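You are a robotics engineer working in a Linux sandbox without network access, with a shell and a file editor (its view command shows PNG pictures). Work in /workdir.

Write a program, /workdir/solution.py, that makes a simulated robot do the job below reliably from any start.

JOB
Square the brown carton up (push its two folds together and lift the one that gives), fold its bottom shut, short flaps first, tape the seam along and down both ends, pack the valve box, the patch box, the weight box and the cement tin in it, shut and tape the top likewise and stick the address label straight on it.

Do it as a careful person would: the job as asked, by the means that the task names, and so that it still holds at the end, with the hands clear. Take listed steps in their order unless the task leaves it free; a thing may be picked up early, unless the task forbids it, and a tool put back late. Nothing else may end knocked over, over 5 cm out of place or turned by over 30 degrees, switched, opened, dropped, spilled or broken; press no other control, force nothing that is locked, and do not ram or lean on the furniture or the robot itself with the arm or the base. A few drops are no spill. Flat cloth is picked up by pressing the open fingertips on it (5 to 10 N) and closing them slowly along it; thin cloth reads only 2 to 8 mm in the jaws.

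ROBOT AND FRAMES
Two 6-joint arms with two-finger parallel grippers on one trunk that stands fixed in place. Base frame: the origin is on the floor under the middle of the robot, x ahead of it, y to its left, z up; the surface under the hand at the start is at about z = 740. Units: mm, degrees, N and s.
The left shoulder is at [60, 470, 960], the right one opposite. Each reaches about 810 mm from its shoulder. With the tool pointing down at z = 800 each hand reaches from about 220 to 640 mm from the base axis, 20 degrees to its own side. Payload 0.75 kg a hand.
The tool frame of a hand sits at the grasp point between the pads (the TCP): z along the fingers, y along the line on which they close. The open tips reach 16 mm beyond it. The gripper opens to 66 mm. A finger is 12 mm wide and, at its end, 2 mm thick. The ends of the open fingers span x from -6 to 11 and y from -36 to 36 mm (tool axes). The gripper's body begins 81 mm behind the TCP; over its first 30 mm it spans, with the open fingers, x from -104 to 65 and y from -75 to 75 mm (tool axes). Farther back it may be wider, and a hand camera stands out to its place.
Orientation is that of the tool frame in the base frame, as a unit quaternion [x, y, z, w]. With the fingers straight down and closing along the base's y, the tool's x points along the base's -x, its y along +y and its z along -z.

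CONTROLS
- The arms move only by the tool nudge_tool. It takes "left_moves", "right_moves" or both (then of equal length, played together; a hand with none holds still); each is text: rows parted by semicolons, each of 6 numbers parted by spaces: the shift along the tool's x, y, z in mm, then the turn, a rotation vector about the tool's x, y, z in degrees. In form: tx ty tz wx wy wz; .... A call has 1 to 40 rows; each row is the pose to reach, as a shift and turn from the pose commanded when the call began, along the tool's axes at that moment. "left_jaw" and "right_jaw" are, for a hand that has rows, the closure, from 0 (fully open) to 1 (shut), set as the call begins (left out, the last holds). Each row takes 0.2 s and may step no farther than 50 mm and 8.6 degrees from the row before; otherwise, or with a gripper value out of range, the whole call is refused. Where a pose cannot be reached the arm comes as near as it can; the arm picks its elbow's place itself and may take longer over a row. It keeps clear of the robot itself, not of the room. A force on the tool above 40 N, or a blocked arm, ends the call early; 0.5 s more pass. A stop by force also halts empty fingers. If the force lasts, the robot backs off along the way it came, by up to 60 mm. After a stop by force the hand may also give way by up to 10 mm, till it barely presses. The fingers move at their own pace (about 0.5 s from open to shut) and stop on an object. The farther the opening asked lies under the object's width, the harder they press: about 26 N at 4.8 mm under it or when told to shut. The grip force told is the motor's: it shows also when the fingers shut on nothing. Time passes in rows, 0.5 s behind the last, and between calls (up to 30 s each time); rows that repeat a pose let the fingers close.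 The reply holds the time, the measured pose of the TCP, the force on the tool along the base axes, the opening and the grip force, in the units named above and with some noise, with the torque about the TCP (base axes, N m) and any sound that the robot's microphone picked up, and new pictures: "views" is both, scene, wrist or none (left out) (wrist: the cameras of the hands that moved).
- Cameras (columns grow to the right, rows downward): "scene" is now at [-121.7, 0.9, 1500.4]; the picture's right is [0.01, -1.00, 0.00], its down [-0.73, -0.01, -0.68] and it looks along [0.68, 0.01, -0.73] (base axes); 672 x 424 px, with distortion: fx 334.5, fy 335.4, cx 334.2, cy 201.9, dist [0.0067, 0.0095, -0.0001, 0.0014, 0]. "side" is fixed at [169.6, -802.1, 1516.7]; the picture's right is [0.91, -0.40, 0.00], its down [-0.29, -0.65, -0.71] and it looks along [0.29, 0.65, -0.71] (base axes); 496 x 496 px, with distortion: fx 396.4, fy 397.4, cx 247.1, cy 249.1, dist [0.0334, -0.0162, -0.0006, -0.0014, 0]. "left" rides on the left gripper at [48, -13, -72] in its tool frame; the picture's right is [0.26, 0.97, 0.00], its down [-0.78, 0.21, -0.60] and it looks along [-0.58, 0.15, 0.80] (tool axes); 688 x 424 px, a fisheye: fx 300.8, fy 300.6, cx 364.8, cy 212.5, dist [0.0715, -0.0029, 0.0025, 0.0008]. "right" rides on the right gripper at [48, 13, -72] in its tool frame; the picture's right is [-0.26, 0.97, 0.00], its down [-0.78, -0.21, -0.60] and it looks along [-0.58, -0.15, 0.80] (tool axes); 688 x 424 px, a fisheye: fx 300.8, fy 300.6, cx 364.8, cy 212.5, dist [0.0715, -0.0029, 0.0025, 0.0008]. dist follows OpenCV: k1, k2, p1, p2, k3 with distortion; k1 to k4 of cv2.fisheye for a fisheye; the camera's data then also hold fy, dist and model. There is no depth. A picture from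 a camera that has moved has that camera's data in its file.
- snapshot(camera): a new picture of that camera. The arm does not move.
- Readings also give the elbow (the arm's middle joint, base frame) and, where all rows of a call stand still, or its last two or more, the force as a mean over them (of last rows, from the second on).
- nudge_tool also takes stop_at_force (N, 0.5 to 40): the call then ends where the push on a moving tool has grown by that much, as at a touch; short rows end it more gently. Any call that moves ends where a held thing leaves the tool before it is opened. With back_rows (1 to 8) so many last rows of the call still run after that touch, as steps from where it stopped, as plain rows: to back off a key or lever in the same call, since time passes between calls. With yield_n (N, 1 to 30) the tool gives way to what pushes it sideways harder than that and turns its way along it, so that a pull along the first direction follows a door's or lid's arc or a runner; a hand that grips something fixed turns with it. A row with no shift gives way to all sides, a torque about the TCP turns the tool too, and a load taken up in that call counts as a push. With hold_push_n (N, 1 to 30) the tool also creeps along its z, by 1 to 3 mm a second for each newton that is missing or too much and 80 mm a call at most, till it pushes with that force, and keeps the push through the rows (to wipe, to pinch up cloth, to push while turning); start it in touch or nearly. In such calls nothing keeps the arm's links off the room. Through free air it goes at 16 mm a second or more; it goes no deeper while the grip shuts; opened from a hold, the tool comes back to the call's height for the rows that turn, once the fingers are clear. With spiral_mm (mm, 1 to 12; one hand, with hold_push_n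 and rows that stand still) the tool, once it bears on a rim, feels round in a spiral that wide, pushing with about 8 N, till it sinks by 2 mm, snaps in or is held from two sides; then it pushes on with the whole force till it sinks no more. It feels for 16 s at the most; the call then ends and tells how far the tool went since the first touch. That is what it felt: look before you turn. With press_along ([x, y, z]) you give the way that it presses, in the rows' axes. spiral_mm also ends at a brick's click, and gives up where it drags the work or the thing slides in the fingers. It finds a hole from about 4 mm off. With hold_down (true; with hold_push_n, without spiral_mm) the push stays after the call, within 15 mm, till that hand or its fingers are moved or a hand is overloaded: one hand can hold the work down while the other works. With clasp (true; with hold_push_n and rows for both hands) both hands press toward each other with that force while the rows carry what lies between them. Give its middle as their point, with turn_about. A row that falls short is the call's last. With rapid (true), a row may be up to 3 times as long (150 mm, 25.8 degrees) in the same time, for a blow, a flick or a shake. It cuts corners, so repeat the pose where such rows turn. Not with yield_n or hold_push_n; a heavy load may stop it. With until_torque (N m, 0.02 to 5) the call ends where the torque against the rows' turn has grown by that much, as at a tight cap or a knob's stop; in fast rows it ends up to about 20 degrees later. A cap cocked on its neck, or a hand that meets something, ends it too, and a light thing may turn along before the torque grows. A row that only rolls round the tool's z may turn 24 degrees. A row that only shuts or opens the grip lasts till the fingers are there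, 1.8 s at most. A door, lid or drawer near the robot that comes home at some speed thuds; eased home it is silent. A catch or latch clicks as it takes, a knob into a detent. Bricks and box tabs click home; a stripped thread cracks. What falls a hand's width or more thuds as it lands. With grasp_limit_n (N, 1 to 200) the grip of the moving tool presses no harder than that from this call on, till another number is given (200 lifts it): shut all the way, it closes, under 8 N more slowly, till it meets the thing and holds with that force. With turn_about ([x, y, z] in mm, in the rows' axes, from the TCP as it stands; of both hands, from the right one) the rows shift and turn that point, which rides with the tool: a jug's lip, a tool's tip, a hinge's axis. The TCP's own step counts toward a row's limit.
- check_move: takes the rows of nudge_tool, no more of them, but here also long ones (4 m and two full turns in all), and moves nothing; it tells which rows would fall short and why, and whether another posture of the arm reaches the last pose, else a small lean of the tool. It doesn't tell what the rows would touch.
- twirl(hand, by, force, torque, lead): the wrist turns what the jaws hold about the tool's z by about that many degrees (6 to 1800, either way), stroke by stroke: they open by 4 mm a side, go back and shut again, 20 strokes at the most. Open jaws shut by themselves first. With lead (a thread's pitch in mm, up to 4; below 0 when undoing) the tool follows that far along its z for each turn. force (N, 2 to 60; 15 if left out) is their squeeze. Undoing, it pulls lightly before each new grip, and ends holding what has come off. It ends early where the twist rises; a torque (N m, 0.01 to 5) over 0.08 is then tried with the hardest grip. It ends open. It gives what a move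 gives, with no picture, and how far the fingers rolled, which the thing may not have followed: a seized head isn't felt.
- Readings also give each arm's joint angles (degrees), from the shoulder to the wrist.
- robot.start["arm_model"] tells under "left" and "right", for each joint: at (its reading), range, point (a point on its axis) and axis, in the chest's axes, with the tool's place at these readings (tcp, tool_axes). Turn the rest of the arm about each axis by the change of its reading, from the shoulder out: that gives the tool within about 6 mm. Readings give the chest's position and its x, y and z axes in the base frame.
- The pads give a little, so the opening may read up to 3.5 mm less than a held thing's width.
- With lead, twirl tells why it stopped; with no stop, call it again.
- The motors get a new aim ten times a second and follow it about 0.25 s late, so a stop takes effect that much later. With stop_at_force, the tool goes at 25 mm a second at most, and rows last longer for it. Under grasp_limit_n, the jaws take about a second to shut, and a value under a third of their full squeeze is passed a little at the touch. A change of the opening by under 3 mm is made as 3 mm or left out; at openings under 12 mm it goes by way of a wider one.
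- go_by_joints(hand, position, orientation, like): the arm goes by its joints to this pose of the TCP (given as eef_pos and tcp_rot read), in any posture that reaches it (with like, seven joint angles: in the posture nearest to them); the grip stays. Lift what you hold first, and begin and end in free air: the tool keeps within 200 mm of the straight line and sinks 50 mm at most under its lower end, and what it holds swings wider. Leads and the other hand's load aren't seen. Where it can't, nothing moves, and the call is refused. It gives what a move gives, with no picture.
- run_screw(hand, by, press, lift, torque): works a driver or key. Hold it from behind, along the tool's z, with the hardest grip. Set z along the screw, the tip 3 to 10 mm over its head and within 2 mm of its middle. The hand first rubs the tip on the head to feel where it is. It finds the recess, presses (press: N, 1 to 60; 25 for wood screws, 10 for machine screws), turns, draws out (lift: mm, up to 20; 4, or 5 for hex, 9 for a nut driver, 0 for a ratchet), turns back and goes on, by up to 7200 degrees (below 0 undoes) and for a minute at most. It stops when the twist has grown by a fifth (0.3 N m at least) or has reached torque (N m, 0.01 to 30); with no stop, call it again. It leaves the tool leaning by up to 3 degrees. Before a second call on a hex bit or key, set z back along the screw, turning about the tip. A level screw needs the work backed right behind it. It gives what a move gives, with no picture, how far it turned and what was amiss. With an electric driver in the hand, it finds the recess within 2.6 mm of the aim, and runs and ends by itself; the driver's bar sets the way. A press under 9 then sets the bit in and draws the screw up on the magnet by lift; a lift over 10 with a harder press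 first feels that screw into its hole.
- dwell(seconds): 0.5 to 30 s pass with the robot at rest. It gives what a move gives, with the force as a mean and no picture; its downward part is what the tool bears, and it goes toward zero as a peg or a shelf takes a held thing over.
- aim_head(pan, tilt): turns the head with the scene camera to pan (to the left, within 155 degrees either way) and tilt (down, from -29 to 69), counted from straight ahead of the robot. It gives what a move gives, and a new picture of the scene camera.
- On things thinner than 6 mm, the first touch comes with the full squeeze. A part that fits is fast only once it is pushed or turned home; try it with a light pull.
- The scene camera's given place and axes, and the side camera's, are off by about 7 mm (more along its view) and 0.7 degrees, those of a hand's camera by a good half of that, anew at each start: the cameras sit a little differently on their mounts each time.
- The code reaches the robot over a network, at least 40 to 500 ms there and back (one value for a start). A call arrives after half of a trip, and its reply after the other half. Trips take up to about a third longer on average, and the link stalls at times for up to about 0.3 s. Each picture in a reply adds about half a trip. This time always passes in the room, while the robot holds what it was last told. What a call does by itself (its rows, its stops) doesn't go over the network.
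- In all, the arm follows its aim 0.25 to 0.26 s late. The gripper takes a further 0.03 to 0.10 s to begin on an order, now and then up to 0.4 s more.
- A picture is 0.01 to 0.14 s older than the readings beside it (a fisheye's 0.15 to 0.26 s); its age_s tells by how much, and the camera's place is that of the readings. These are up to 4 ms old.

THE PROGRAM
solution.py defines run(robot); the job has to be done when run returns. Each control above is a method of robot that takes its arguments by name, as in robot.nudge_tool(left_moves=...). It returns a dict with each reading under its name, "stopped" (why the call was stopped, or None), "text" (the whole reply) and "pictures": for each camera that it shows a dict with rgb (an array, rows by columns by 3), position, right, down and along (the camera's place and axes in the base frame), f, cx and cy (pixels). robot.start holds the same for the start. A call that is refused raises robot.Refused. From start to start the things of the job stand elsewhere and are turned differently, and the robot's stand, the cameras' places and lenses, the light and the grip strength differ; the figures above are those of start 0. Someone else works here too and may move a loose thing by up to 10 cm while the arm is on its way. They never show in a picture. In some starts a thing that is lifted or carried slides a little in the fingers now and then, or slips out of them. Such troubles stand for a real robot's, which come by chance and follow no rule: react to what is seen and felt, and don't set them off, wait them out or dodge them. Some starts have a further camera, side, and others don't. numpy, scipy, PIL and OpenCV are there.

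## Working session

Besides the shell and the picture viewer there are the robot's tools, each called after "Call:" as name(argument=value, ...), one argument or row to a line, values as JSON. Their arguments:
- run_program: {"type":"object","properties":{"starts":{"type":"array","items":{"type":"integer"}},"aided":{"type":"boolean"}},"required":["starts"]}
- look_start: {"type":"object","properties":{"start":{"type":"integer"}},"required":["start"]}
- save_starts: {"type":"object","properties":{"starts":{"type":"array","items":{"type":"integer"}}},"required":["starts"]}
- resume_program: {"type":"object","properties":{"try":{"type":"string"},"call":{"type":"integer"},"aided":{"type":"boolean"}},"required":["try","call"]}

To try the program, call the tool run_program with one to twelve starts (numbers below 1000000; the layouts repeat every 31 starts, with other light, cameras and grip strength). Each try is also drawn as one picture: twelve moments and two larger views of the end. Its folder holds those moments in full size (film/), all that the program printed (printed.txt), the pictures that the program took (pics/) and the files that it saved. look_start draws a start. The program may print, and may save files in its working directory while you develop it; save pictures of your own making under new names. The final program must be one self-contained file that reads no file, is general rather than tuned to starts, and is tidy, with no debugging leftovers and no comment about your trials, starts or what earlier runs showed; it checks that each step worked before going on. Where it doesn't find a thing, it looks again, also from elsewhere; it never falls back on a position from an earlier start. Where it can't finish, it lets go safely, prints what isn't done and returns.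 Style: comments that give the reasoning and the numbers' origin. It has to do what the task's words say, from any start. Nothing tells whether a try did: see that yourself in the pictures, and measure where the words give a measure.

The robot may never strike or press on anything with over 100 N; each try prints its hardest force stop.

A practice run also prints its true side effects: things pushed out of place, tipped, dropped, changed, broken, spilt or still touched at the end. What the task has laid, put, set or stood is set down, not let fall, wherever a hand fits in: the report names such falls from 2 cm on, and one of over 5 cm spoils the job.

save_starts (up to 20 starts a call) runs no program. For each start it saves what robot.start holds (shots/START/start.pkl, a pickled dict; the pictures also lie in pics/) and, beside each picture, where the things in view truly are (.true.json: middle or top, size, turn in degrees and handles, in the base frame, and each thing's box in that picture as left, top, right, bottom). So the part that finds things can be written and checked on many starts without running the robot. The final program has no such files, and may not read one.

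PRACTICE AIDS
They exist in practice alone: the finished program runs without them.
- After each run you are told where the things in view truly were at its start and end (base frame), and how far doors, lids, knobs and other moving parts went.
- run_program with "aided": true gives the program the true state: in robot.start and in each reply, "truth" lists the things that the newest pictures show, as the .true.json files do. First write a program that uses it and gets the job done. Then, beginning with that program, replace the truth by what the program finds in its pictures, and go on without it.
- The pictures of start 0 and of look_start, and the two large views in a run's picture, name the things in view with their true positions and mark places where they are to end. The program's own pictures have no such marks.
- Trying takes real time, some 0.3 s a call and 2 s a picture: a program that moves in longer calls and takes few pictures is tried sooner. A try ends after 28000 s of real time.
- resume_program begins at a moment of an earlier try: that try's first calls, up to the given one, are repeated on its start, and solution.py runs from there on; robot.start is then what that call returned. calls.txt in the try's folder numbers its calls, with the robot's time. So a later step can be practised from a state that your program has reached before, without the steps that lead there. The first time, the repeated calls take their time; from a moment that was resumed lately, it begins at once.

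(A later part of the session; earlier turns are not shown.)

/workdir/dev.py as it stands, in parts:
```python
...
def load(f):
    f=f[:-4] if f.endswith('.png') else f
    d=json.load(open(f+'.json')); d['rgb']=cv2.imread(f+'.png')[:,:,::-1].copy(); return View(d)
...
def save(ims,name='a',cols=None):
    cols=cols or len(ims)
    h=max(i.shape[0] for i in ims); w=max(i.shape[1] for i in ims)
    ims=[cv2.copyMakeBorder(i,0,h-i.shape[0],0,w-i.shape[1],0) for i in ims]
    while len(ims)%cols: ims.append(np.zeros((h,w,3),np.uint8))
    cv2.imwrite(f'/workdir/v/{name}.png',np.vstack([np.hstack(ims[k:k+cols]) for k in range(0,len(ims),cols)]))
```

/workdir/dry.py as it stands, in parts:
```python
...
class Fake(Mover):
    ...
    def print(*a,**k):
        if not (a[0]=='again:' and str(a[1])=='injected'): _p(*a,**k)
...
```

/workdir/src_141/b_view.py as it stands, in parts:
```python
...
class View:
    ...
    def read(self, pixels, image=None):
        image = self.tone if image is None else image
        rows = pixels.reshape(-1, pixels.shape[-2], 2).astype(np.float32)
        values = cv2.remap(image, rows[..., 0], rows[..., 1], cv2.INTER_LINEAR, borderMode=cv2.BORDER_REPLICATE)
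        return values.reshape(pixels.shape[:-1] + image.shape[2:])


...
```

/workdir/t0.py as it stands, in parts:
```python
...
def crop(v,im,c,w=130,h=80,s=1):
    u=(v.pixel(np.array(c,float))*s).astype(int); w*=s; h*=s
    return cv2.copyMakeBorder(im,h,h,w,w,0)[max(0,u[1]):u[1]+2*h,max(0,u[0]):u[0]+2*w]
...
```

View /workdir/v/a.png

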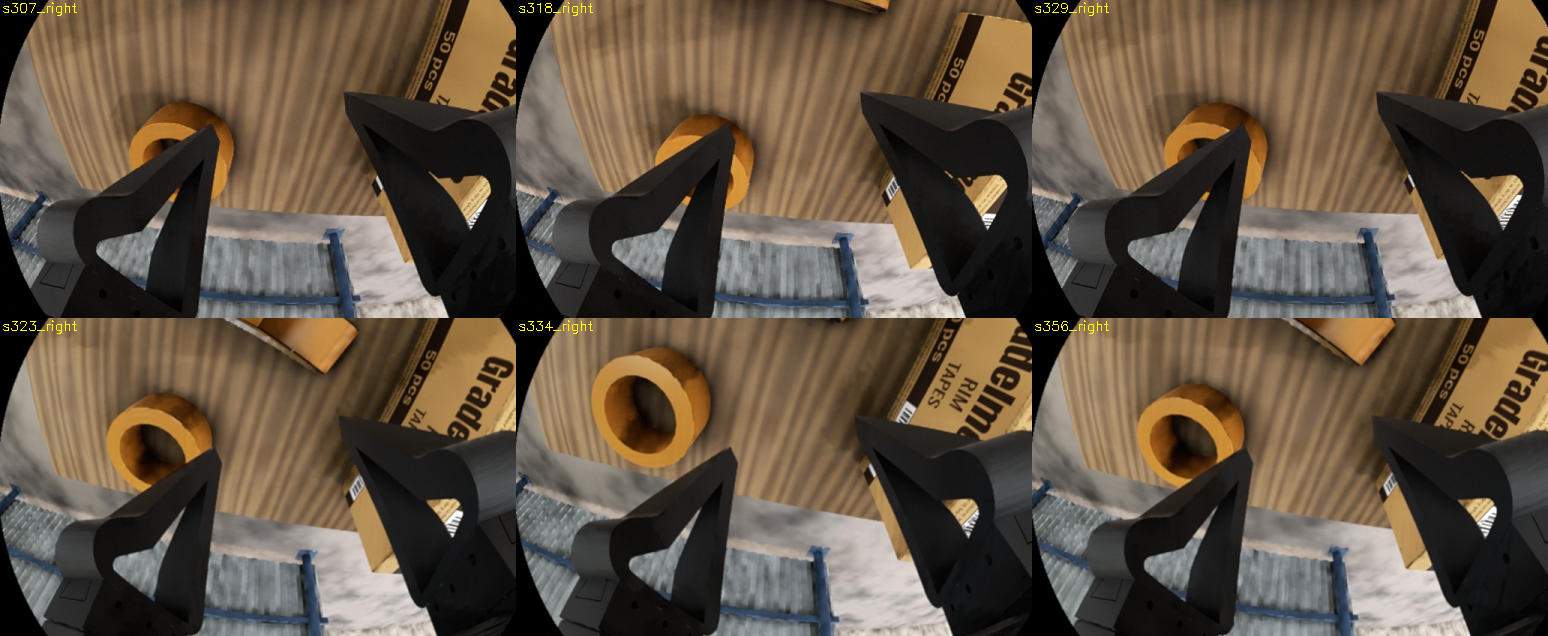

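```bash
cd /workdir; wc -l src/*; ls runs | tail -20
```

```text
   243 src/a_geometry.py
   293 src/b_view.py
   308 src/c_robot.py
   217 src/d_things.py
   247 src/e_room.py
   316 src/f_moves.py
   627 src/g_job.py
   510 src/h_job.py
  2761 total
140_start91
141_start112
141_start113
141_start114
141_start115
141_start116
141_start117
142_start112
142_start115
143_start118
143_start119
143_start120
143_start121
143_start122
143_start123
144_start118
145_start118
146_start118
147_start118
147_start123
```

```bash
cd /workdir; diff -r src_141 src
```

```text
diff -r src_141/d_things.py src/d_things.py
72a73,74
> # How a fallen gun comes to rest: on either side, or on its edge, with the roll or the nose and the handle's tail down.
> GUN_RESTS = [pose(height * Z, rot(Y, -pitch) @ rot(X, roll)) for height, pitch, roll in ((29, 0, 0), (29, 0, 180), (142, 20, -90), (14, 7, 90))]
139a142,145
> def on_edge(gun):
>     return abs(gun[2, 2]) < 0.5
> 
> 
141,150c147,158
<     """The gun's frame, or None. Its handle leaves four ways for it to lie, and the roll's orange tells which.
<     Only the roll's outer half counts, as a plate covers the rest from one side."""
<     roll, found = np.vstack([ring(-105, 59, radius, (-20, 20), 20) for radius in (30, 46)]), []
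<     for miss, handle in fit_patches(view, blobs(view, "red"), HANDLE - HANDLE.mean(0), GUN_MIDDLE, lambda p: p[1] < -50, (0, 60, 120)):
<         for turn in (np.eye(3), rot(X, 180), rot(Y, 180), rot(Z, 180)) if miss < 5 else ():
<             gun = handle @ pose(r=turn) @ pose(-HANDLE.mean(0))
<             pixels = view.pixel(at(gun, roll[roll[:, 1] > 65]))
<             found.append((np.mean(view.holds(pixels) & (view.read(pixels)[:, :2].sum(1) > WOOD.sum() + 0.15)), gun))
<     orange, gun = max(found, key=lambda f: f[0], default=(0, None))
<     return gun if orange > 0.6 else None
---
>     """The gun's frame, or None. Its handle leaves eight ways for it to rest, and the roll's orange tells which.
>     Of a lying roll only the outer half counts, as a plate covers the rest from one side. In doubt, it lies."""
>     roll, outlines, found = np.vstack([ring(-105, 59, radius, (-20, 20), 20) for radius in (30, 46)]), blobs(view, "red"), []
>     for rest, heading in itertools.product(GUN_RESTS, (0, 180)):
>         rest = pose(r=rot(Z, heading)) @ rest
>         rest = shifted(rest, -at(rest, HANDLE).mean(0) * (1, 1, 0))
>         for miss, frame in fit_patches(view, outlines, at(rest, HANDLE), TABLE, lambda p: p[1] < -50, (0, 60, 120)):
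>             pixels = view.pixel(at(frame @ rest, roll if on_edge(rest) else roll[roll[:, 1] > 65]))
>             orange = np.mean(view.holds(pixels) & (view.read(pixels)[:, :2].sum(1) > WOOD.sum() + 0.15))
>             if miss < 5 and orange > 0.6:
>                 found.append((orange - miss / 20 - 0.15 * on_edge(rest), frame @ rest))
>     return max(found, key=lambda f: f[0], default=(0, None))[1]
diff -r src_141/f_moves.py src/f_moves.py
155a156,162
> def laying_flat(gun, along, facing, roll):
>     """A gun that stands on its edge is taken across its handle and rolled round that; it tips from 25 degrees on.
>     The hand rises a little, so that the lower fingertip stays off the bench."""
>     tool = pose(at(gun, (along, 33, 0)), axes(-Z, facing * gun[:3, 2]))
>     return [backed(tool, 110), tool, pose((*tool[:2, 3], TABLE + 42), rot(gun[:3, 0], roll) @ tool[:3, :3])]
> 
> 
diff -r src_141/g_job.py src/g_job.py
148c148,150
<         for spot in grid((0, -90, 90), (-40, -110, -185, -240, -330), [0]):
---
>         spots = grid((0, -90, 90), (-40, -110, -185, -240, -330), [0])
>         # In some postures the joints' friction alone nearly trips the force stop; so after trouble the points take turns.
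>         for spot in spots[self.again % 2::2] if self.again else spots:
diff -r src_141/h_job.py src/h_job.py
12c12
<         """Straight to its place if there are reach and room for that, and else part of the way."""
---
>         """Flat first; then straight to its place if there are reach and room for that, and else part of the way."""
15a16,20
>         if on_edge(gun):
>             # Right side up if there is room for that.
>             rolls = -np.sign(gun[2, 1]) * vec(55, 42, -55, -42)
>             return max((laying_flat(gun, along, facing, roll) for roll in rolls for along in (-225, -205, -250) for facing in (1, -1)),
>                        key=lambda path: min(4, margin(path)))
28c33
<         for _ in range(4):
---
>         for _ in range(5):
36c41
<             bot.grip({R: 50}, 3)
---
>             bot.grip({R: 60 if on_edge(gun) else 50}, 3)
46c51
<             if abs(bot.arm[R].width - 22) < 5:
---
>             if abs(bot.arm[R].width - (34 if on_edge(self.gun) else 22)) < 5:
322c327,329
<             if far < 14 + 5 * slides and turn < 4 + slides:
---
>             # The arms have some 25 mm and 6 degrees of play round each place, and a correction may itself go astray.
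>             play = 20 + 4 * slides if slides else 16
>             if far < play and turn < play / 4:
324c331
<             route = sliding(self.top, goal) if far > (19 if slides else 50) else [self.top, goal]
---
>             route = sliding(self.top, goal) if far > (play if slides else 50) else [self.top, goal]
326,327c333,336
<             # Hands that had to come askew stay so: the carton would follow them if they turned back.
<             askews = np.minimum.accumulate([askew_for_reach(axis) for axis in route])
---
>             askews = [askew_for_reach(axis) for axis in route]
>             # The full carton lines up with the hands. The empty one sticks to their tips, and would follow if they turned back.
>             if len(self.goods) == len(SIZES):
>                 askews = np.minimum.accumulate(askews)
```

```bash
cd /workdir; sed -n 55,82p src/d_things.py; sed -n 100,165p src/d_things.py; sed -n 135,165p src/f_moves.py; sed -n 1,125p src/h_job.py; cat exp45.py
```

```text
def half_turned_model(x):
    """The taped carton on its side, its opening away from the robot. x: place and yaw of its walls' middle."""
    return tube(level(*x, TABLE + HALF_SHORT + 2) @ pose(51 * X, rot(Y, 90)), ON_BOTTOM, 0, (0, 0, 0, 0))


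def lying_model(x):
    return tube(lying_frame(x), ON_FLAPS, x[3], (0, 0, 0, 0))


# The goods: length, width and height, and the colour that each is known by.
VALVE, PATCH, WEIGHT, TIN = "valve box", "patch box", "weight box", "cement tin"
SIZES = {VALVE: (85, 48, 42), PATCH: (80, 52, 32), WEIGHT: (70, 45, 34), TIN: (50, 50, 52)}
COLOUR = {VALVE: "green", PATCH: "red", WEIGHT: "blue", TIN: "yellow"}
# The tape gun lies on its side. Its frame is on the roller, x toward the nose and y toward the roll.
GUN_MIDDLE = TABLE + 29
GUN_CENTRE = vec(-141, 47, 0)
HANDLE = block((-295, -168), (22, 44), (-17, 17))
HUB = ring(-105, 59, 37, [25], 20)
# How a fallen gun comes to rest: on either side, or on its edge, with the roll or the nose and the handle's tail down.
GUN_RESTS = [pose(height * Z, rot(Y, -pitch) @ rot(X, roll)) for height, pitch, roll in ((29, 0, 0), (29, 0, 180), (142, 20, -90), (14, 7, 90))]
# The label lies on the feeder, x toward its heading; the peel bar sticks out beside its free end.
FEEDER_TOP = TABLE + 75
LABEL_HALF = vec(57, 38)
LABEL_SHEET = block((-57, 57), (-38, 38), [0])
LABEL_WHITE = np.vstack([LABEL_SHEET, block((-32, -24), (-50, 50), [0])])


class Good:
def fit_patches(view, outlines, corners, floor, fits_here, yaws):
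    """Fits a shape, whose frame is at the height floor, to each patch. Returns (mean miss, frame), best first."""
    found = []
    for outline in outlines:
        middle = view.at_height(outline, floor + corners[:, 2].mean()).mean(0)
        if fits_here(middle) and view.holds(outline, 1).all():
            guesses = [(*(middle - rot(Z, yaw) @ corners.mean(0))[:2], yaw) for yaw in yaws]
            x, miss = fit_outline(view, outline, lambda x: at(level(*x, floor), corners), guesses, vec(99, 99, 60))
            found.append((miss, level(*x, floor)))
    return sorted(found, key=lambda f: f[0])


def find_good(view, name, fits_here):
    """(mean miss, good) for each patch of its colour and each face that it may lie on, best first.

    Where some print is missed, a wrong face fits better by up to 1.1 mm in a hand's picture and 2 mm in the head's."""
    a, b, h = SIZES[name]
    scale = view.f[0] / (view.eye[2] - TABLE - h)
    # The tin's white ends reach 50 mm from its yellow side. Lying, they mirror the bench, and 8 mm of it don't show.
    # Where two colours meet, the blur makes up to 60 square mm of a third.
    outlines = [outline for reach in ((32, 60) if name == TIN else (32, 12)) for outline in blobs(view, COLOUR[name], reach * scale, 80 * scale ** 2)]
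    sizes = [(a, b, h)] + ([(h - 8, a - 1, b - 1)] if name == TIN else [(a, h, b), (b, h, a)])
    return sorted(((miss, good.moved(frame)) for good in (Good(name, size) for size in sizes)
                   for miss, frame in fit_patches(view, outlines, good.corners, TABLE, fits_here, (0,) if good.round else (0, 60, 120))),
                  key=lambda f: f[0] + (f[1].size != SIZES[name]) * (1.3 if view.fisheye else 2.2))


def find_gun(view):
    """The gun's frame from its red handle and its red hub, or None."""
    outlines = blobs(view, "red")
    handles, hubs = (fit_patches(view, outlines, shape - shape.mean(0) * (1, 1, 0), GUN_MIDDLE, lambda p: p[1] < -150, yaws)
                     for shape, yaws in ((HANDLE, (-50, 0, 50)), (HUB, (0,))))
    apart = (HUB.mean(0) - HANDLE.mean(0)) * (1, 1, 0)
    pairs = [(a + b + abs(norm(hub[:3, 3] - handle[:3, 3]) - norm(apart)), handle[:3, 3], hub[:3, 3])
             for a, handle in handles for b, hub in hubs if b < 5]
    miss, handle, hub = min(pairs, key=lambda p: p[0], default=(99, None, None))
    if miss > 20:
        return None
    turn = rot(Z, math.degrees(math.atan2(*(hub - handle)[1::-1]) - math.atan2(apart[1], apart[0])))
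    return pose((handle + hub) / 2 - turn @ (HUB.mean(0) + HANDLE.mean(0)) * (0.5, 0.5, 0), turn)


def on_edge(gun):
    return abs(gun[2, 2]) < 0.5


def find_fallen_gun(view):
    """The gun's frame, or None. Its handle leaves eight ways for it to rest, and the roll's orange tells which.
    Of a lying roll only the outer half counts, as a plate covers the rest from one side. In doubt, it lies."""
    roll, outlines, found = np.vstack([ring(-105, 59, radius, (-20, 20), 20) for radius in (30, 46)]), blobs(view, "red"), []
    for rest, heading in itertools.product(GUN_RESTS, (0, 180)):
        rest = pose(r=rot(Z, heading)) @ rest
        rest = shifted(rest, -at(rest, HANDLE).mean(0) * (1, 1, 0))
        for miss, frame in fit_patches(view, outlines, at(rest, HANDLE), TABLE, lambda p: p[1] < -50, (0, 60, 120)):
            pixels = view.pixel(at(frame @ rest, roll if on_edge(rest) else roll[roll[:, 1] > 65]))
            orange = np.mean(view.holds(pixels) & (view.read(pixels)[:, :2].sum(1) > WOOD.sum() + 0.15))
            if miss < 5 and orange > 0.6:
                found.append((orange - miss / 20 - 0.15 * on_edge(rest), frame @ rest))
    return max(found, key=lambda f: f[0], default=(0, None))[1]


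def find_gun_anyhow(view):
    gun = find_gun(view)
    return find_fallen_gun(view) if gun is None else gun


    """Look, approach, grip and lift. The jaws may come a little askew, to keep the wrist's roll off its end."""
    def path(twist):
        tool = gun @ on_handle(12, twist)
        return [shifted(tool, gun[:3, :3] @ (60, 10, 150)), backed(tool, 60), tool, shifted(tool, 170 * Z)]
    return max(map(path, (0, 4, -4, 8, -8, 12, -12)), key=lambda poses: min(8, ease(R, poses, 1)))


def laying_down(gun, hold):
    """The gun hangs nose down, so its nose comes on the bench first, and the hand then sinks round that point.
    The pads turn about a point some mm behind the TCP. However deep the grip, the fingertips stay off the bench."""
    tool, nose = gun_path(gun)[2], vec(8, 0, -27)
    flat = tool @ inv(on_handle(12))
    return [pose(at(flat @ pose(nose, rot(Y, s * (hold[0] - 12))), (hold[2], 33, max(hold[3] + 4 * (1 - s), -9)) - nose), tool[:3, :3])
            for s in np.linspace(1, 0, 7)]


def on_fallen_gun(gun, along, slant, facing):
    """facing: whether the tool's y is the gun's (1) or against it (-1)."""
    return pose(at(gun, (along, 33, 0)) - 5 * Z, axes(lean(slant, gun[:3, 0]), facing * gun[:3, 1]))


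def laying_flat(gun, along, facing, roll):
    """A gun that stands on its edge is taken across its handle and rolled round that; it tips from 25 degrees on.
    The hand rises a little, so that the lower fingertip stays off the bench."""
    tool = pose(at(gun, (along, 33, 0)), axes(-Z, facing * gun[:3, 2]))
    return [backed(tool, 110), tool, pose((*tool[:2, 3], TABLE + 42), rot(gun[:3, 0], roll) @ tool[:3, :3])]


def pulling(gun, home, slant, facing):
    """Slides a fallen gun some way toward its place."""
    tool, way = on_fallen_gun(gun, -184, slant, facing), at(home, GUN_CENTRE) - at(gun, GUN_CENTRE)

    # ------------------------------------------------------------ taping

    def see_gun(self, *views):
        """Looks for the gun lying as it should: in the given pictures, and then in the head's and the right hand's."""
        gun = next((gun for gun in map(find_gun, itertools.chain(views, self.bot.views(R, RIGHT_SPOTS[:2]))) if gun is not None), None)
        if gun is not None:
            self.note_gun(gun)
        return gun is not None

    def fetching_way(self, gun):
        """Flat first; then straight to its place if there are reach and room for that, and else part of the way."""
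        def margin(path):
            return min(ease(R, path), self.room.clearance(hand_balls(R, path, 50), skip=("gun",)))

        if on_edge(gun):
            # Right side up if there is room for that.
            rolls = -np.sign(gun[2, 1]) * vec(55, 42, -55, -42)
            return max((laying_flat(gun, along, facing, roll) for roll in rolls for along in (-225, -205, -250) for facing in (1, -1)),
                       key=lambda path: min(4, margin(path)))
        hands = list(itertools.product((0, 20, -20), (1, -1)))
        whole = max((fetching(gun, self.gun_home, along, *hand, extra) for along in (-270, -252, -234) for hand in hands for extra in (0, 360)),
                    key=lambda path: min(8, margin(path)))
        return whole if margin(whole) > 2 else max((pulling(gun, self.gun_home, *hand) for hand in hands), key=margin)

    def gun_is_home(self, mm=30):
        """The jaws may turn it by up to 12 degrees."""
        return self.gun_home is None or np.all(gap(self.gun @ pose(GUN_CENTRE), self.gun_home @ pose(GUN_CENTRE)) < vec(mm, 20))

    def fetch_gun(self):
        """Makes sure that the gun lies where it belongs; it may have slipped out of the hand."""
        bot = self.bot
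        for _ in range(5):
            gun = next((gun for gun in map(find_gun_anyhow, bot.views(R, RIGHT_SPOTS)) if gun is not None), None)
            if gun is None:
                break
            self.note_gun(gun)
            if self.gun_is_home():
                return
            bot.travel(R, self.fetching_way(gun))
            bot.grip({R: 60 if on_edge(gun) else 50}, 3)
            closer = find_gun_anyhow(bot.see(R))
            self.note_gun(gun if closer is None else closer)
            path = self.fetching_way(self.gun)
            bot.travel(R, path)
            bot.settle(R)
            bot.move({R: path[1]}, mm=12)
            del self.room.solids["gun"]
            bot.grip({R: 0}, 7, grasp_limit_n=200)
            rep("tail", [R])  # dev
            if abs(bot.arm[R].width - (34 if on_edge(self.gun) else 22)) < 5:
                bot.move({R: path[2:]}, mm=12, deg=5)
            bot.grip({R: 50})
            bot.move({R: backed(bot.arm[R].aim, 90)}, mm=20)
        raise Trouble("the tape gun can't be put in its place")

    def see_held_gun(self):
        """The gun shifts in the jaws under load, so its place in them is taken anew before each stretch."""
        bot, arm = self.bot, self.bot.arm[R]
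        bot.grip({R: 0}, 1)
        view, model, fits = bot.see(R), held_gun_model(arm.pose), []
        for along in (-196, -208, -184):
            guesses = grid((37, 43, 49, 55), [0], [along], (-20, -14, -8, -2), range(-8, 13, 4))
            fits += [fit_edges([view], model, guess, (4, 0.7, 5, 5, 5), (24, 12, 6, 3)) for guess in guesses]
            x, support = max(fits, key=lambda f: f[1])
            log("held", x, "%.2f" % support, "w", arm.width, "roller", (inv(self.top) @ arm.pose @ inv(on_handle(*x)))[:3, 3])  # dev
            if support > 0.72:
                break
        if support < 0.58:
            raise Trouble("the tape gun isn't seen in the hand")
        self.hold = x
        arm.carry(placed(inv(on_handle(*x)), GUN_BALLS))

    def take_gun(self):
        bot, arm = self.bot, self.bot.arm[R]
        if "gun" not in self.room.solids:
            self.fetch_gun()
        for _ in range(3):
            before = self.gun
            bot.travel(R, gun_path(before), 1)
            bot.grip({R: OPEN}, 2)
            if not self.see_gun(bot.see(R)):
                del self.room.solids["gun"]
                raise Trouble("the tape gun isn't seen")
            if gap(before, self.gun)[0] < 30:
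                break
        # Its place is where it was first found, or where someone has put it since.
        if self.gun_home is None or not self.gun_is_home(42):
            self.gun_home = self.gun
        path = gun_path(self.gun)
        bot.travel(R, path[1:], 1)
        bot.settle(R)
        bot.move({R: path[2]}, mm=12)
        bot.settle(R)
        # A light grip lets the gun swing to its stop as it is lifted; only then is it gripped hard.
        bot.grip({R: 0}, 7, grasp_limit_n=14)
        if abs(arm.width - 22) > 5:
            raise Trouble("the tape gun's handle isn't in the jaws")
        del self.room.solids["gun"]
        self.hold = USUAL_HOLD
        arm.carry(placed(inv(on_handle(*self.hold)), GUN_BALLS))
        bot.move({R: path[3]}, mm=12, rest=2)
        bot.grip({R: 0}, grasp_limit_n=200)
        self.see_held_gun()

    def put_gun_back(self):
        bot, arm = self.bot, self.bot.arm[R]
        if arm.load is not None:
            if not self.holding_shut():
                bot.clear_off(L)
            with contextlib.suppress(Trouble):
                self.see_held_gun()
            path = laying_down(self.gun_home, self.hold)
            bot.travel(R, [shifted(path[0], 50 * Z)] + path, 1)
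            bot.settle(R)
            for tool in path:
                bot.move({R: tool}, mm=8)
                if arm.lag(-Z) > 8:
                    break
            rep("laid", [R])  # dev
            arm.load = None
            bot.grip({R: OPEN})
            bot.move({R: backed(arm.aim, 90)}, mm=20)
        if self.gun_home is not None:
            self.fetch_gun()
def edge_spots(job, down, hold, yaws):
    out = []
    for x, y, yaw in grid((400, 450, 500, 540), (-430, -480, -530, -570), yaws):
        r = rot(Z, yaw) @ rot(Y, 10 if down else 24) @ rot(X, -87 if down else 87)
        gun = pose(vec(x, y, TABLE + 58) - r @ (-105, 59, 0), r) if down else pose(vec(x, y, TABLE + 18) + 105 * r[:, 0] * (1, 1, 0), r)
        tool = gun @ on_handle(*hold)
        path = [shifted(tool, 80 * Z), tool, backed(tool, 50), shifted(backed(tool, 50), 80 * Z)]
        m = min(job.room.clearance(hand_balls(R, path), skip=("gun",)), job.room.clearance(placed(gun, GUN_BALLS), skip=("gun",)) + 10)
        if m > 5: out.append((min(m, ease(R, path)), x, y, yaw, path))
    return sorted(out, key=lambda o: -o[0])
def experiment(job):
    bot = job.bot; home = None
    for down, yaws in ((True, range(-40, 21, 20)), (False, range(-60, 21, 20))):
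        job.take_gun(); home = job.gun_home
        spots = edge_spots(job, down, job.hold, yaws)
        log("STAGING", down, [s[:4] for s in spots[:3]])
        if spots and spots[0][0] > 1:
            path = spots[0][4]
            bot.travel(R, path); bot.settle(R); bot.move({R: path[1]}, mm=8)
            bot.arm[R].load = None; bot.grip({R: OPEN}); bot.move({R: path[2:]}, mm=12)
        job.attempt(job.put_gun_back, 3); log("HOME AGAIN", job.gun_is_home())
```

```bash
cd /workdir; cat t21.py; cat t72.py; cat runs/147_start118/log.txt | tail -40 | cut -c1-220; ls runs/147_start123 | tail -30
```

```text
exec(open('t0.py').read())
tail=open('devtail.py').read()
exec(tail[tail.index('def thaw'):tail.index('def truth_carton')])
def job(d,k):
    first,n,zero,state=pickle.load(open(glob.glob(f'runs/{d}*/stage{k:02d}.pkl')[0],'rb')); ZERO.update(zero); return thaw(state)
def log(*a): pass
class Spy: T={}; n=0
def rep(*a): pass
def kt(*a): pass
def carton_words(): return ''
exec(open('t21.py').read())
import re,multiprocessing as mp,collections
old=open('src_141/d_things.py').read(); exec(old[old.index('def find_fallen_gun'):old.index('def find_gun_anyhow')].replace('find_fallen_gun','old_fallen'))
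def judge(g,t):
    if g is None: return 'none'
    if on_edge(g): return 'EDGE'
    return 'ok' if norm(at(g,(-141,47,0))[:2]-t['centre'][:2])<25 and (g[2,2]<0)==(t['tilt']>90) else 'bad'
def one(c):
    d,n=c
    try: view=shot(d+'/../'+d,n)
    except Exception: return None
    t=view.T.get('red tape gun')
    if not t or t['centre'][2]>775: return None
    return c,'wrist' if view.fisheye else 'scene','flipped' if t['tilt']>45 else 'up','first:'+judge(find_gun(view),t),'old:'+judge(old_fallen(view),t),'new:'+judge(find_fallen_gun(view),t)
C=[]
for d in sorted(glob.glob('runs/1[2-4]?_*')+glob.glob('runs/11[34]_*')+glob.glob('runs/10[4-9]_*')):
    for f in sorted(glob.glob(d+'/s???_*.pkl')):
        n=int(os.path.basename(f)[1:4]); tf=f'{d}/truth{n:03d}.pkl'
        if 'left' in f or not os.path.exists(tf): continue
        t=pickle.load(open(tf,'rb')).get('red tape gun')
        if t and t['centre'][2]<775 and ('right' in f and n%2 or t['tilt']>45 or n%8==0): C.append((d[5:],n))
res=[r for r in mp.Pool(2).map(one,C) if r]
for k,n in sorted(collections.Counter(r[1:] for r in res).items()): print(*k,n)
print([r[0] for r in res if r[3]=='first:none' and r[5] in('new:EDGE','new:bad')][:12])
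#224 gun [ 496.4 -393.8  882. ] 110 5.75395780113925e-17
#228 tail r at [ 564.2 -582.2  771.6] err [-1.8 -0.7 -2.4] [-0.1  0.1  0.6] F [-0.6  0.5  3.5] w 0.0
#230 PRINT again: the tape gun can't be put in its place [('put_gun_back', 2376), ('fetch_gun', 2306)]
#230 PRINT Trying again, as the tape gun can't be put in its place.
#230 seam hold [322.1 308.  503.1]
#235 gun [ 491.9 -395.2  882. ] 111 5.753957801139251e-17
#238 gun [ 491.9 -395.2  882. ] 111 5.753957801139251e-17
#242 tail r at [ 564.9 -582.1  773.4] err [ 0.1 -0.5 -0.6] [ 0.2 -0.1 -0.4] F [-0.5 -0.1  4.5] w 0.0
#246 gun [ 499.2 -392.4  882. ] 110 5.753957801139251e-17
#249 gun [ 499.2 -392.4  882. ] 110 5.753957801139251e-17
#253 tail r at [ 565.7 -580.4  774.7] err [-0.5  0.6  0.7] [-0.2  0.1  0. ] F [-0.8 -0.4  4.1] w 0.0
#257 gun [ 499.1 -392.8  882. ] 110 5.75395780113925e-17
#260 gun [ 499.1 -392.8  882. ] 110 5.75395780113925e-17
#264 tail r at [ 565.1 -577.8  773.4] err [-1.4  3.4 -0.6] [ 0.5  0.  -0.2] F [-0.6 -0.3  3.7] w 0.0
#268 gun [ 493.1 -395.3  882. ] 111 5.753957801139251e-17
#271 gun [ 493.1 -395.3  882. ] 111 5.753957801139251e-17
#275 tail r at [ 564.2 -581.3  771.6] err [-1.1  0.7 -2.5] [-0.1  0.   0.3] F [-1.2  0.3  3.8] w 0.0
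#279 gun [ 492.3 -395.3  882. ] 111 5.753957801139251e-17
#282 gun [ 492.3 -395.3  882. ] 111 5.753957801139251e-17
#286 tail r at [ 563.8 -581.8  772.9] err [-1.3 -0.1 -1.1] [ 0.5 -0.1 -0.2] F [-2.1  1.5  4.3] w 0.0
#288 PRINT again: the tape gun can't be put in its place [('put_gun_back', 2376), ('fetch_gun', 2306)]
#288 PRINT Trying again, as the tape gun can't be put in its place.
#288 seam hold [322.7 335.4 479.3]
#293 gun [ 494.6 -393.5  882. ] 111 5.753957801139251e-17
#296 gun [ 494.6 -393.5  882. ] 111 5.753957801139251e-17
#300 tail r at [ 563.5 -580.   770.2] err [-1.5  0.9 -3.8] [0.1 0.2 0.2] F [-2.4 -0.2  3.5] w 0.0
#304 gun [ 493.2 -395.1  882. ] 111 5.753957801139251e-17
#307 gun [ 493.2 -395.1  882. ] 111 5.753957801139251e-17
#311 tail r at [ 564.1 -578.9  773.4] err [-0.9  3.  -0.6] [ 0.3 -0.1 -0. ] F [-1.2  0.1  3.5] w 0.0
#315 gun [ 485.8 -399.9  882. ] 113 5.75395780113925e-17
#318 gun [ 485.8 -399.9  882. ] 113 5.75395780113925e-17
#322 tail r at [ 555.2 -568.8  781.7] err [-1.9 -2.1  0.8] [-0.2  0.  -0.4] F [-1.3  0.4  3.7] w 0.0
#326 gun [ 493.2 -395.4  882. ] 111 5.753957801139251e-17
#329 gun [ 493.2 -395.4  882. ] 111 5.753957801139251e-17
#333 tail r at [ 564.9 -582.1  773.8] err [-0.5 -0.  -0.2] [ 0.2 -0.2  0. ] F [-1.1 -0.5  4.9] w 0.0
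#337 gun [ 492.4 -395.2  882. ] 111 5.753957801139251e-17
#340 gun [ 492.4 -395.2  882. ] 111 5.753957801139251e-17
#344 tail r at [ 564.  -582.8  774.7] err [-1.  -1.1  0.7] [-0.3 -0.2 -0.2] F [-0.2 -0.2  4.4] w 0.0
#346 PRINT again: the tape gun can't be put in its place [('put_gun_back', 2376), ('fetch_gun', 2306)]
#346 FAILED experiment Trouble("the tape gun can't be put in its place") [('experiment', 2899), ('attempt', 1675), ('put_gun_back', 2376), ('fetch_gun', 2306)]
truth191.pkl
truth196.pkl
truth204.pkl
truth207.pkl
truth215.pkl
truth218.pkl
truth226.pkl
truth229.pkl
truth237.pkl
truth240.pkl
truth251.pkl
truth254.pkl
truth262.pkl
truth265.pkl
truth273.pkl
truth276.pkl
truth284.pkl
truth287.pkl
truth295.pkl
truth298.pkl
truth309.pkl
truth312.pkl
truth320.pkl
truth323.pkl
truth331.pkl
truth334.pkl
truth342.pkl
truth345.pkl
truth353.pkl
truth356.pkl
```

```bash
cd /workdir; cat > t73.py <<'E'
exec(open('t21.py').read())
for d in ('147_start118','147_start123','143_start118'):
    seen=None
    for f in sorted(glob.glob(f'runs/{d}/truth*.pkl')):
        t=pickle.load(open(f,'rb')).get('red tape gun')
        if t:
            s=str({k:np.round(v) if not isinstance(v,(dict,str)) else v for k,v in t.items() if k!='box'})
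            if s!=seen and t['centre'][2]<850 and (t['centre'][2]>775): print(d,f[-7:-4],s[:330])
            seen=s
E
python3 t73.py | tail -30; grep -n "STAGING\|HOME AGAIN" runs/147_start*/log.txt | cut -c1-250; ls runs/147_start118/s17*
```

```text
147_start118 180 {'name': 'red tape gun', 'centre': array([ 484., -474.,  827.]), 'size': array([307., 125.,  58.]), 'yaw': np.float64(-2.0), 'tilt': np.int64(90), 'foot_top_z': array([671., 983.]), 'handles': array([[ 435., -472.,  908.]])}
147_start123 196 {'name': 'red tape gun', 'centre': array([ 495., -558.,  827.]), 'size': array([307., 125.,  58.]), 'yaw': np.float64(-21.0), 'tilt': np.int64(90), 'foot_top_z': array([671., 983.]), 'handles': array([[ 449., -540.,  908.]])}
143_start118 297 {'name': 'red tape gun', 'centre': array([ 371., -476.,  787.]), 'size': array([307., 125.,  58.]), 'yaw': np.float64(-1.0), 'tilt': np.int64(90), 'foot_top_z': array([668., 906.]), 'handles': array([[ 279., -475.,  765.]])}
runs/147_start118/log.txt:65:#170 STAGING True [(25.535428120767534, np.float64(500.0), np.float64(-480.0), np.float64(0.0)), (23.9394595610911, np.float64(450.0), np.float64(-530.0), np.float64(-20.0)), (np.float64(23.765985411456796), np.float64(50
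runs/147_start123/log.txt:65:#182 STAGING True [(30.42348092652196, np.float64(500.0), np.float64(-570.0), np.float64(-20.0)), (26.574392494210613, np.float64(500.0), np.float64(-480.0), np.float64(0.0)), (24.71601569065325, np.float64(450.0), np.flo
runs/147_start118/s170_right.pkl
runs/147_start118/s170_right.png
runs/147_start118/s177_scene.pkl
runs/147_start118/s177_scene.png
```

```bash
cd /workdir; python3 - <<'E'
from PIL import Image
ims=[]
for f,box in (('runs/147_start118/s177_scene.png',(400,90,640,270)),('runs/147_start118/s170_right.png',(100,0,688,424))):
    im=Image.open(f).crop(box); ims.append(im.resize((int(im.width*540/im.height),540),Image.LANCZOS))
W=sum(i.width for i in ims); o=Image.new('RGB',(W,540)); x=0
for i in ims: o.paste(i,(x,0)); x+=i.width
o.save('v/a.png')
E
ls runs/147_start118/*.png | head -30; grep -n "GUN_BALLS" src/*.py | head -3; grep -n "def on_handle" -A8 src/*.py
```

```text
runs/147_start118/film.png
runs/147_start118/s037_scene.png
runs/147_start118/s038_scene.png
runs/147_start118/s040_scene.png
runs/147_start118/s042_scene.png
runs/147_start118/s044_scene.png
runs/147_start118/s046_scene.png
runs/147_start118/s048_scene.png
runs/147_start118/s051_left.png
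runs/147_start118/s068_left.png
runs/147_start118/s080_scene.png
runs/147_start118/s083_left.png
runs/147_start118/s100_scene.png
runs/147_start118/s109_scene.png
runs/147_start118/s130_scene.png
runs/147_start118/s132_scene.png
runs/147_start118/s135_scene.png
runs/147_start118/s138_scene.png
runs/147_start118/s143_scene.png
runs/147_start118/s150_scene.png
runs/147_start118/s155_scene.png
runs/147_start118/s158_scene.png
runs/147_start118/s161_right.png
runs/147_start118/s170_right.png
runs/147_start118/s177_scene.png
runs/147_start118/s180_right.png
runs/147_start118/s188_scene.png
runs/147_start118/s191_right.png
runs/147_start118/s199_scene.png
runs/147_start118/s202_right.png
src/e_room.py:10:GUN_BALLS = np.array([(0, 0, 0, 27), (-40, 22, 0, 30), (-105, 59, 0, 58), (-150, 10, 0, 30), (-230, 33, 0, 22), (-280, 33, 0, 22)], float)
src/h_job.py:72:        arm.carry(placed(inv(on_handle(*x)), GUN_BALLS))
src/h_job.py:101:        arm.carry(placed(inv(on_handle(*self.hold)), GUN_BALLS))
src/f_moves.py:106:def on_handle(slant, twist=0, along=-192, height=-5, roll=0):
src/f_moves.py-107-    """The right hand on the gun's handle, in the gun's frame. A pinch can't keep the gun from tipping; so the hand
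src/f_moves.py-108-    slants toward the nose, and the handle's tail comes to rest against the palm. Overloaded, it rolls round the fingers."""
src/f_moves.py-109-    return pose((along, 33, height), rot(Z, twist) @ axes(lean(slant, X), -Y) @ rot(Z, -roll))
src/f_moves.py-110-
src/f_moves.py-111-
src/f_moves.py-112-def rolling(top, along, height, pitch, bank=0.0, swing=8.0):
src/f_moves.py-113-    """The gun's frame with its roller over the seam. At pitch 0 its nose points to the carton's -y, at 90 down; the
src/f_moves.py-114-    bank lifts the hand. At the carton's ends the handle swings a little toward the robot, or the arm would not reach."""
```

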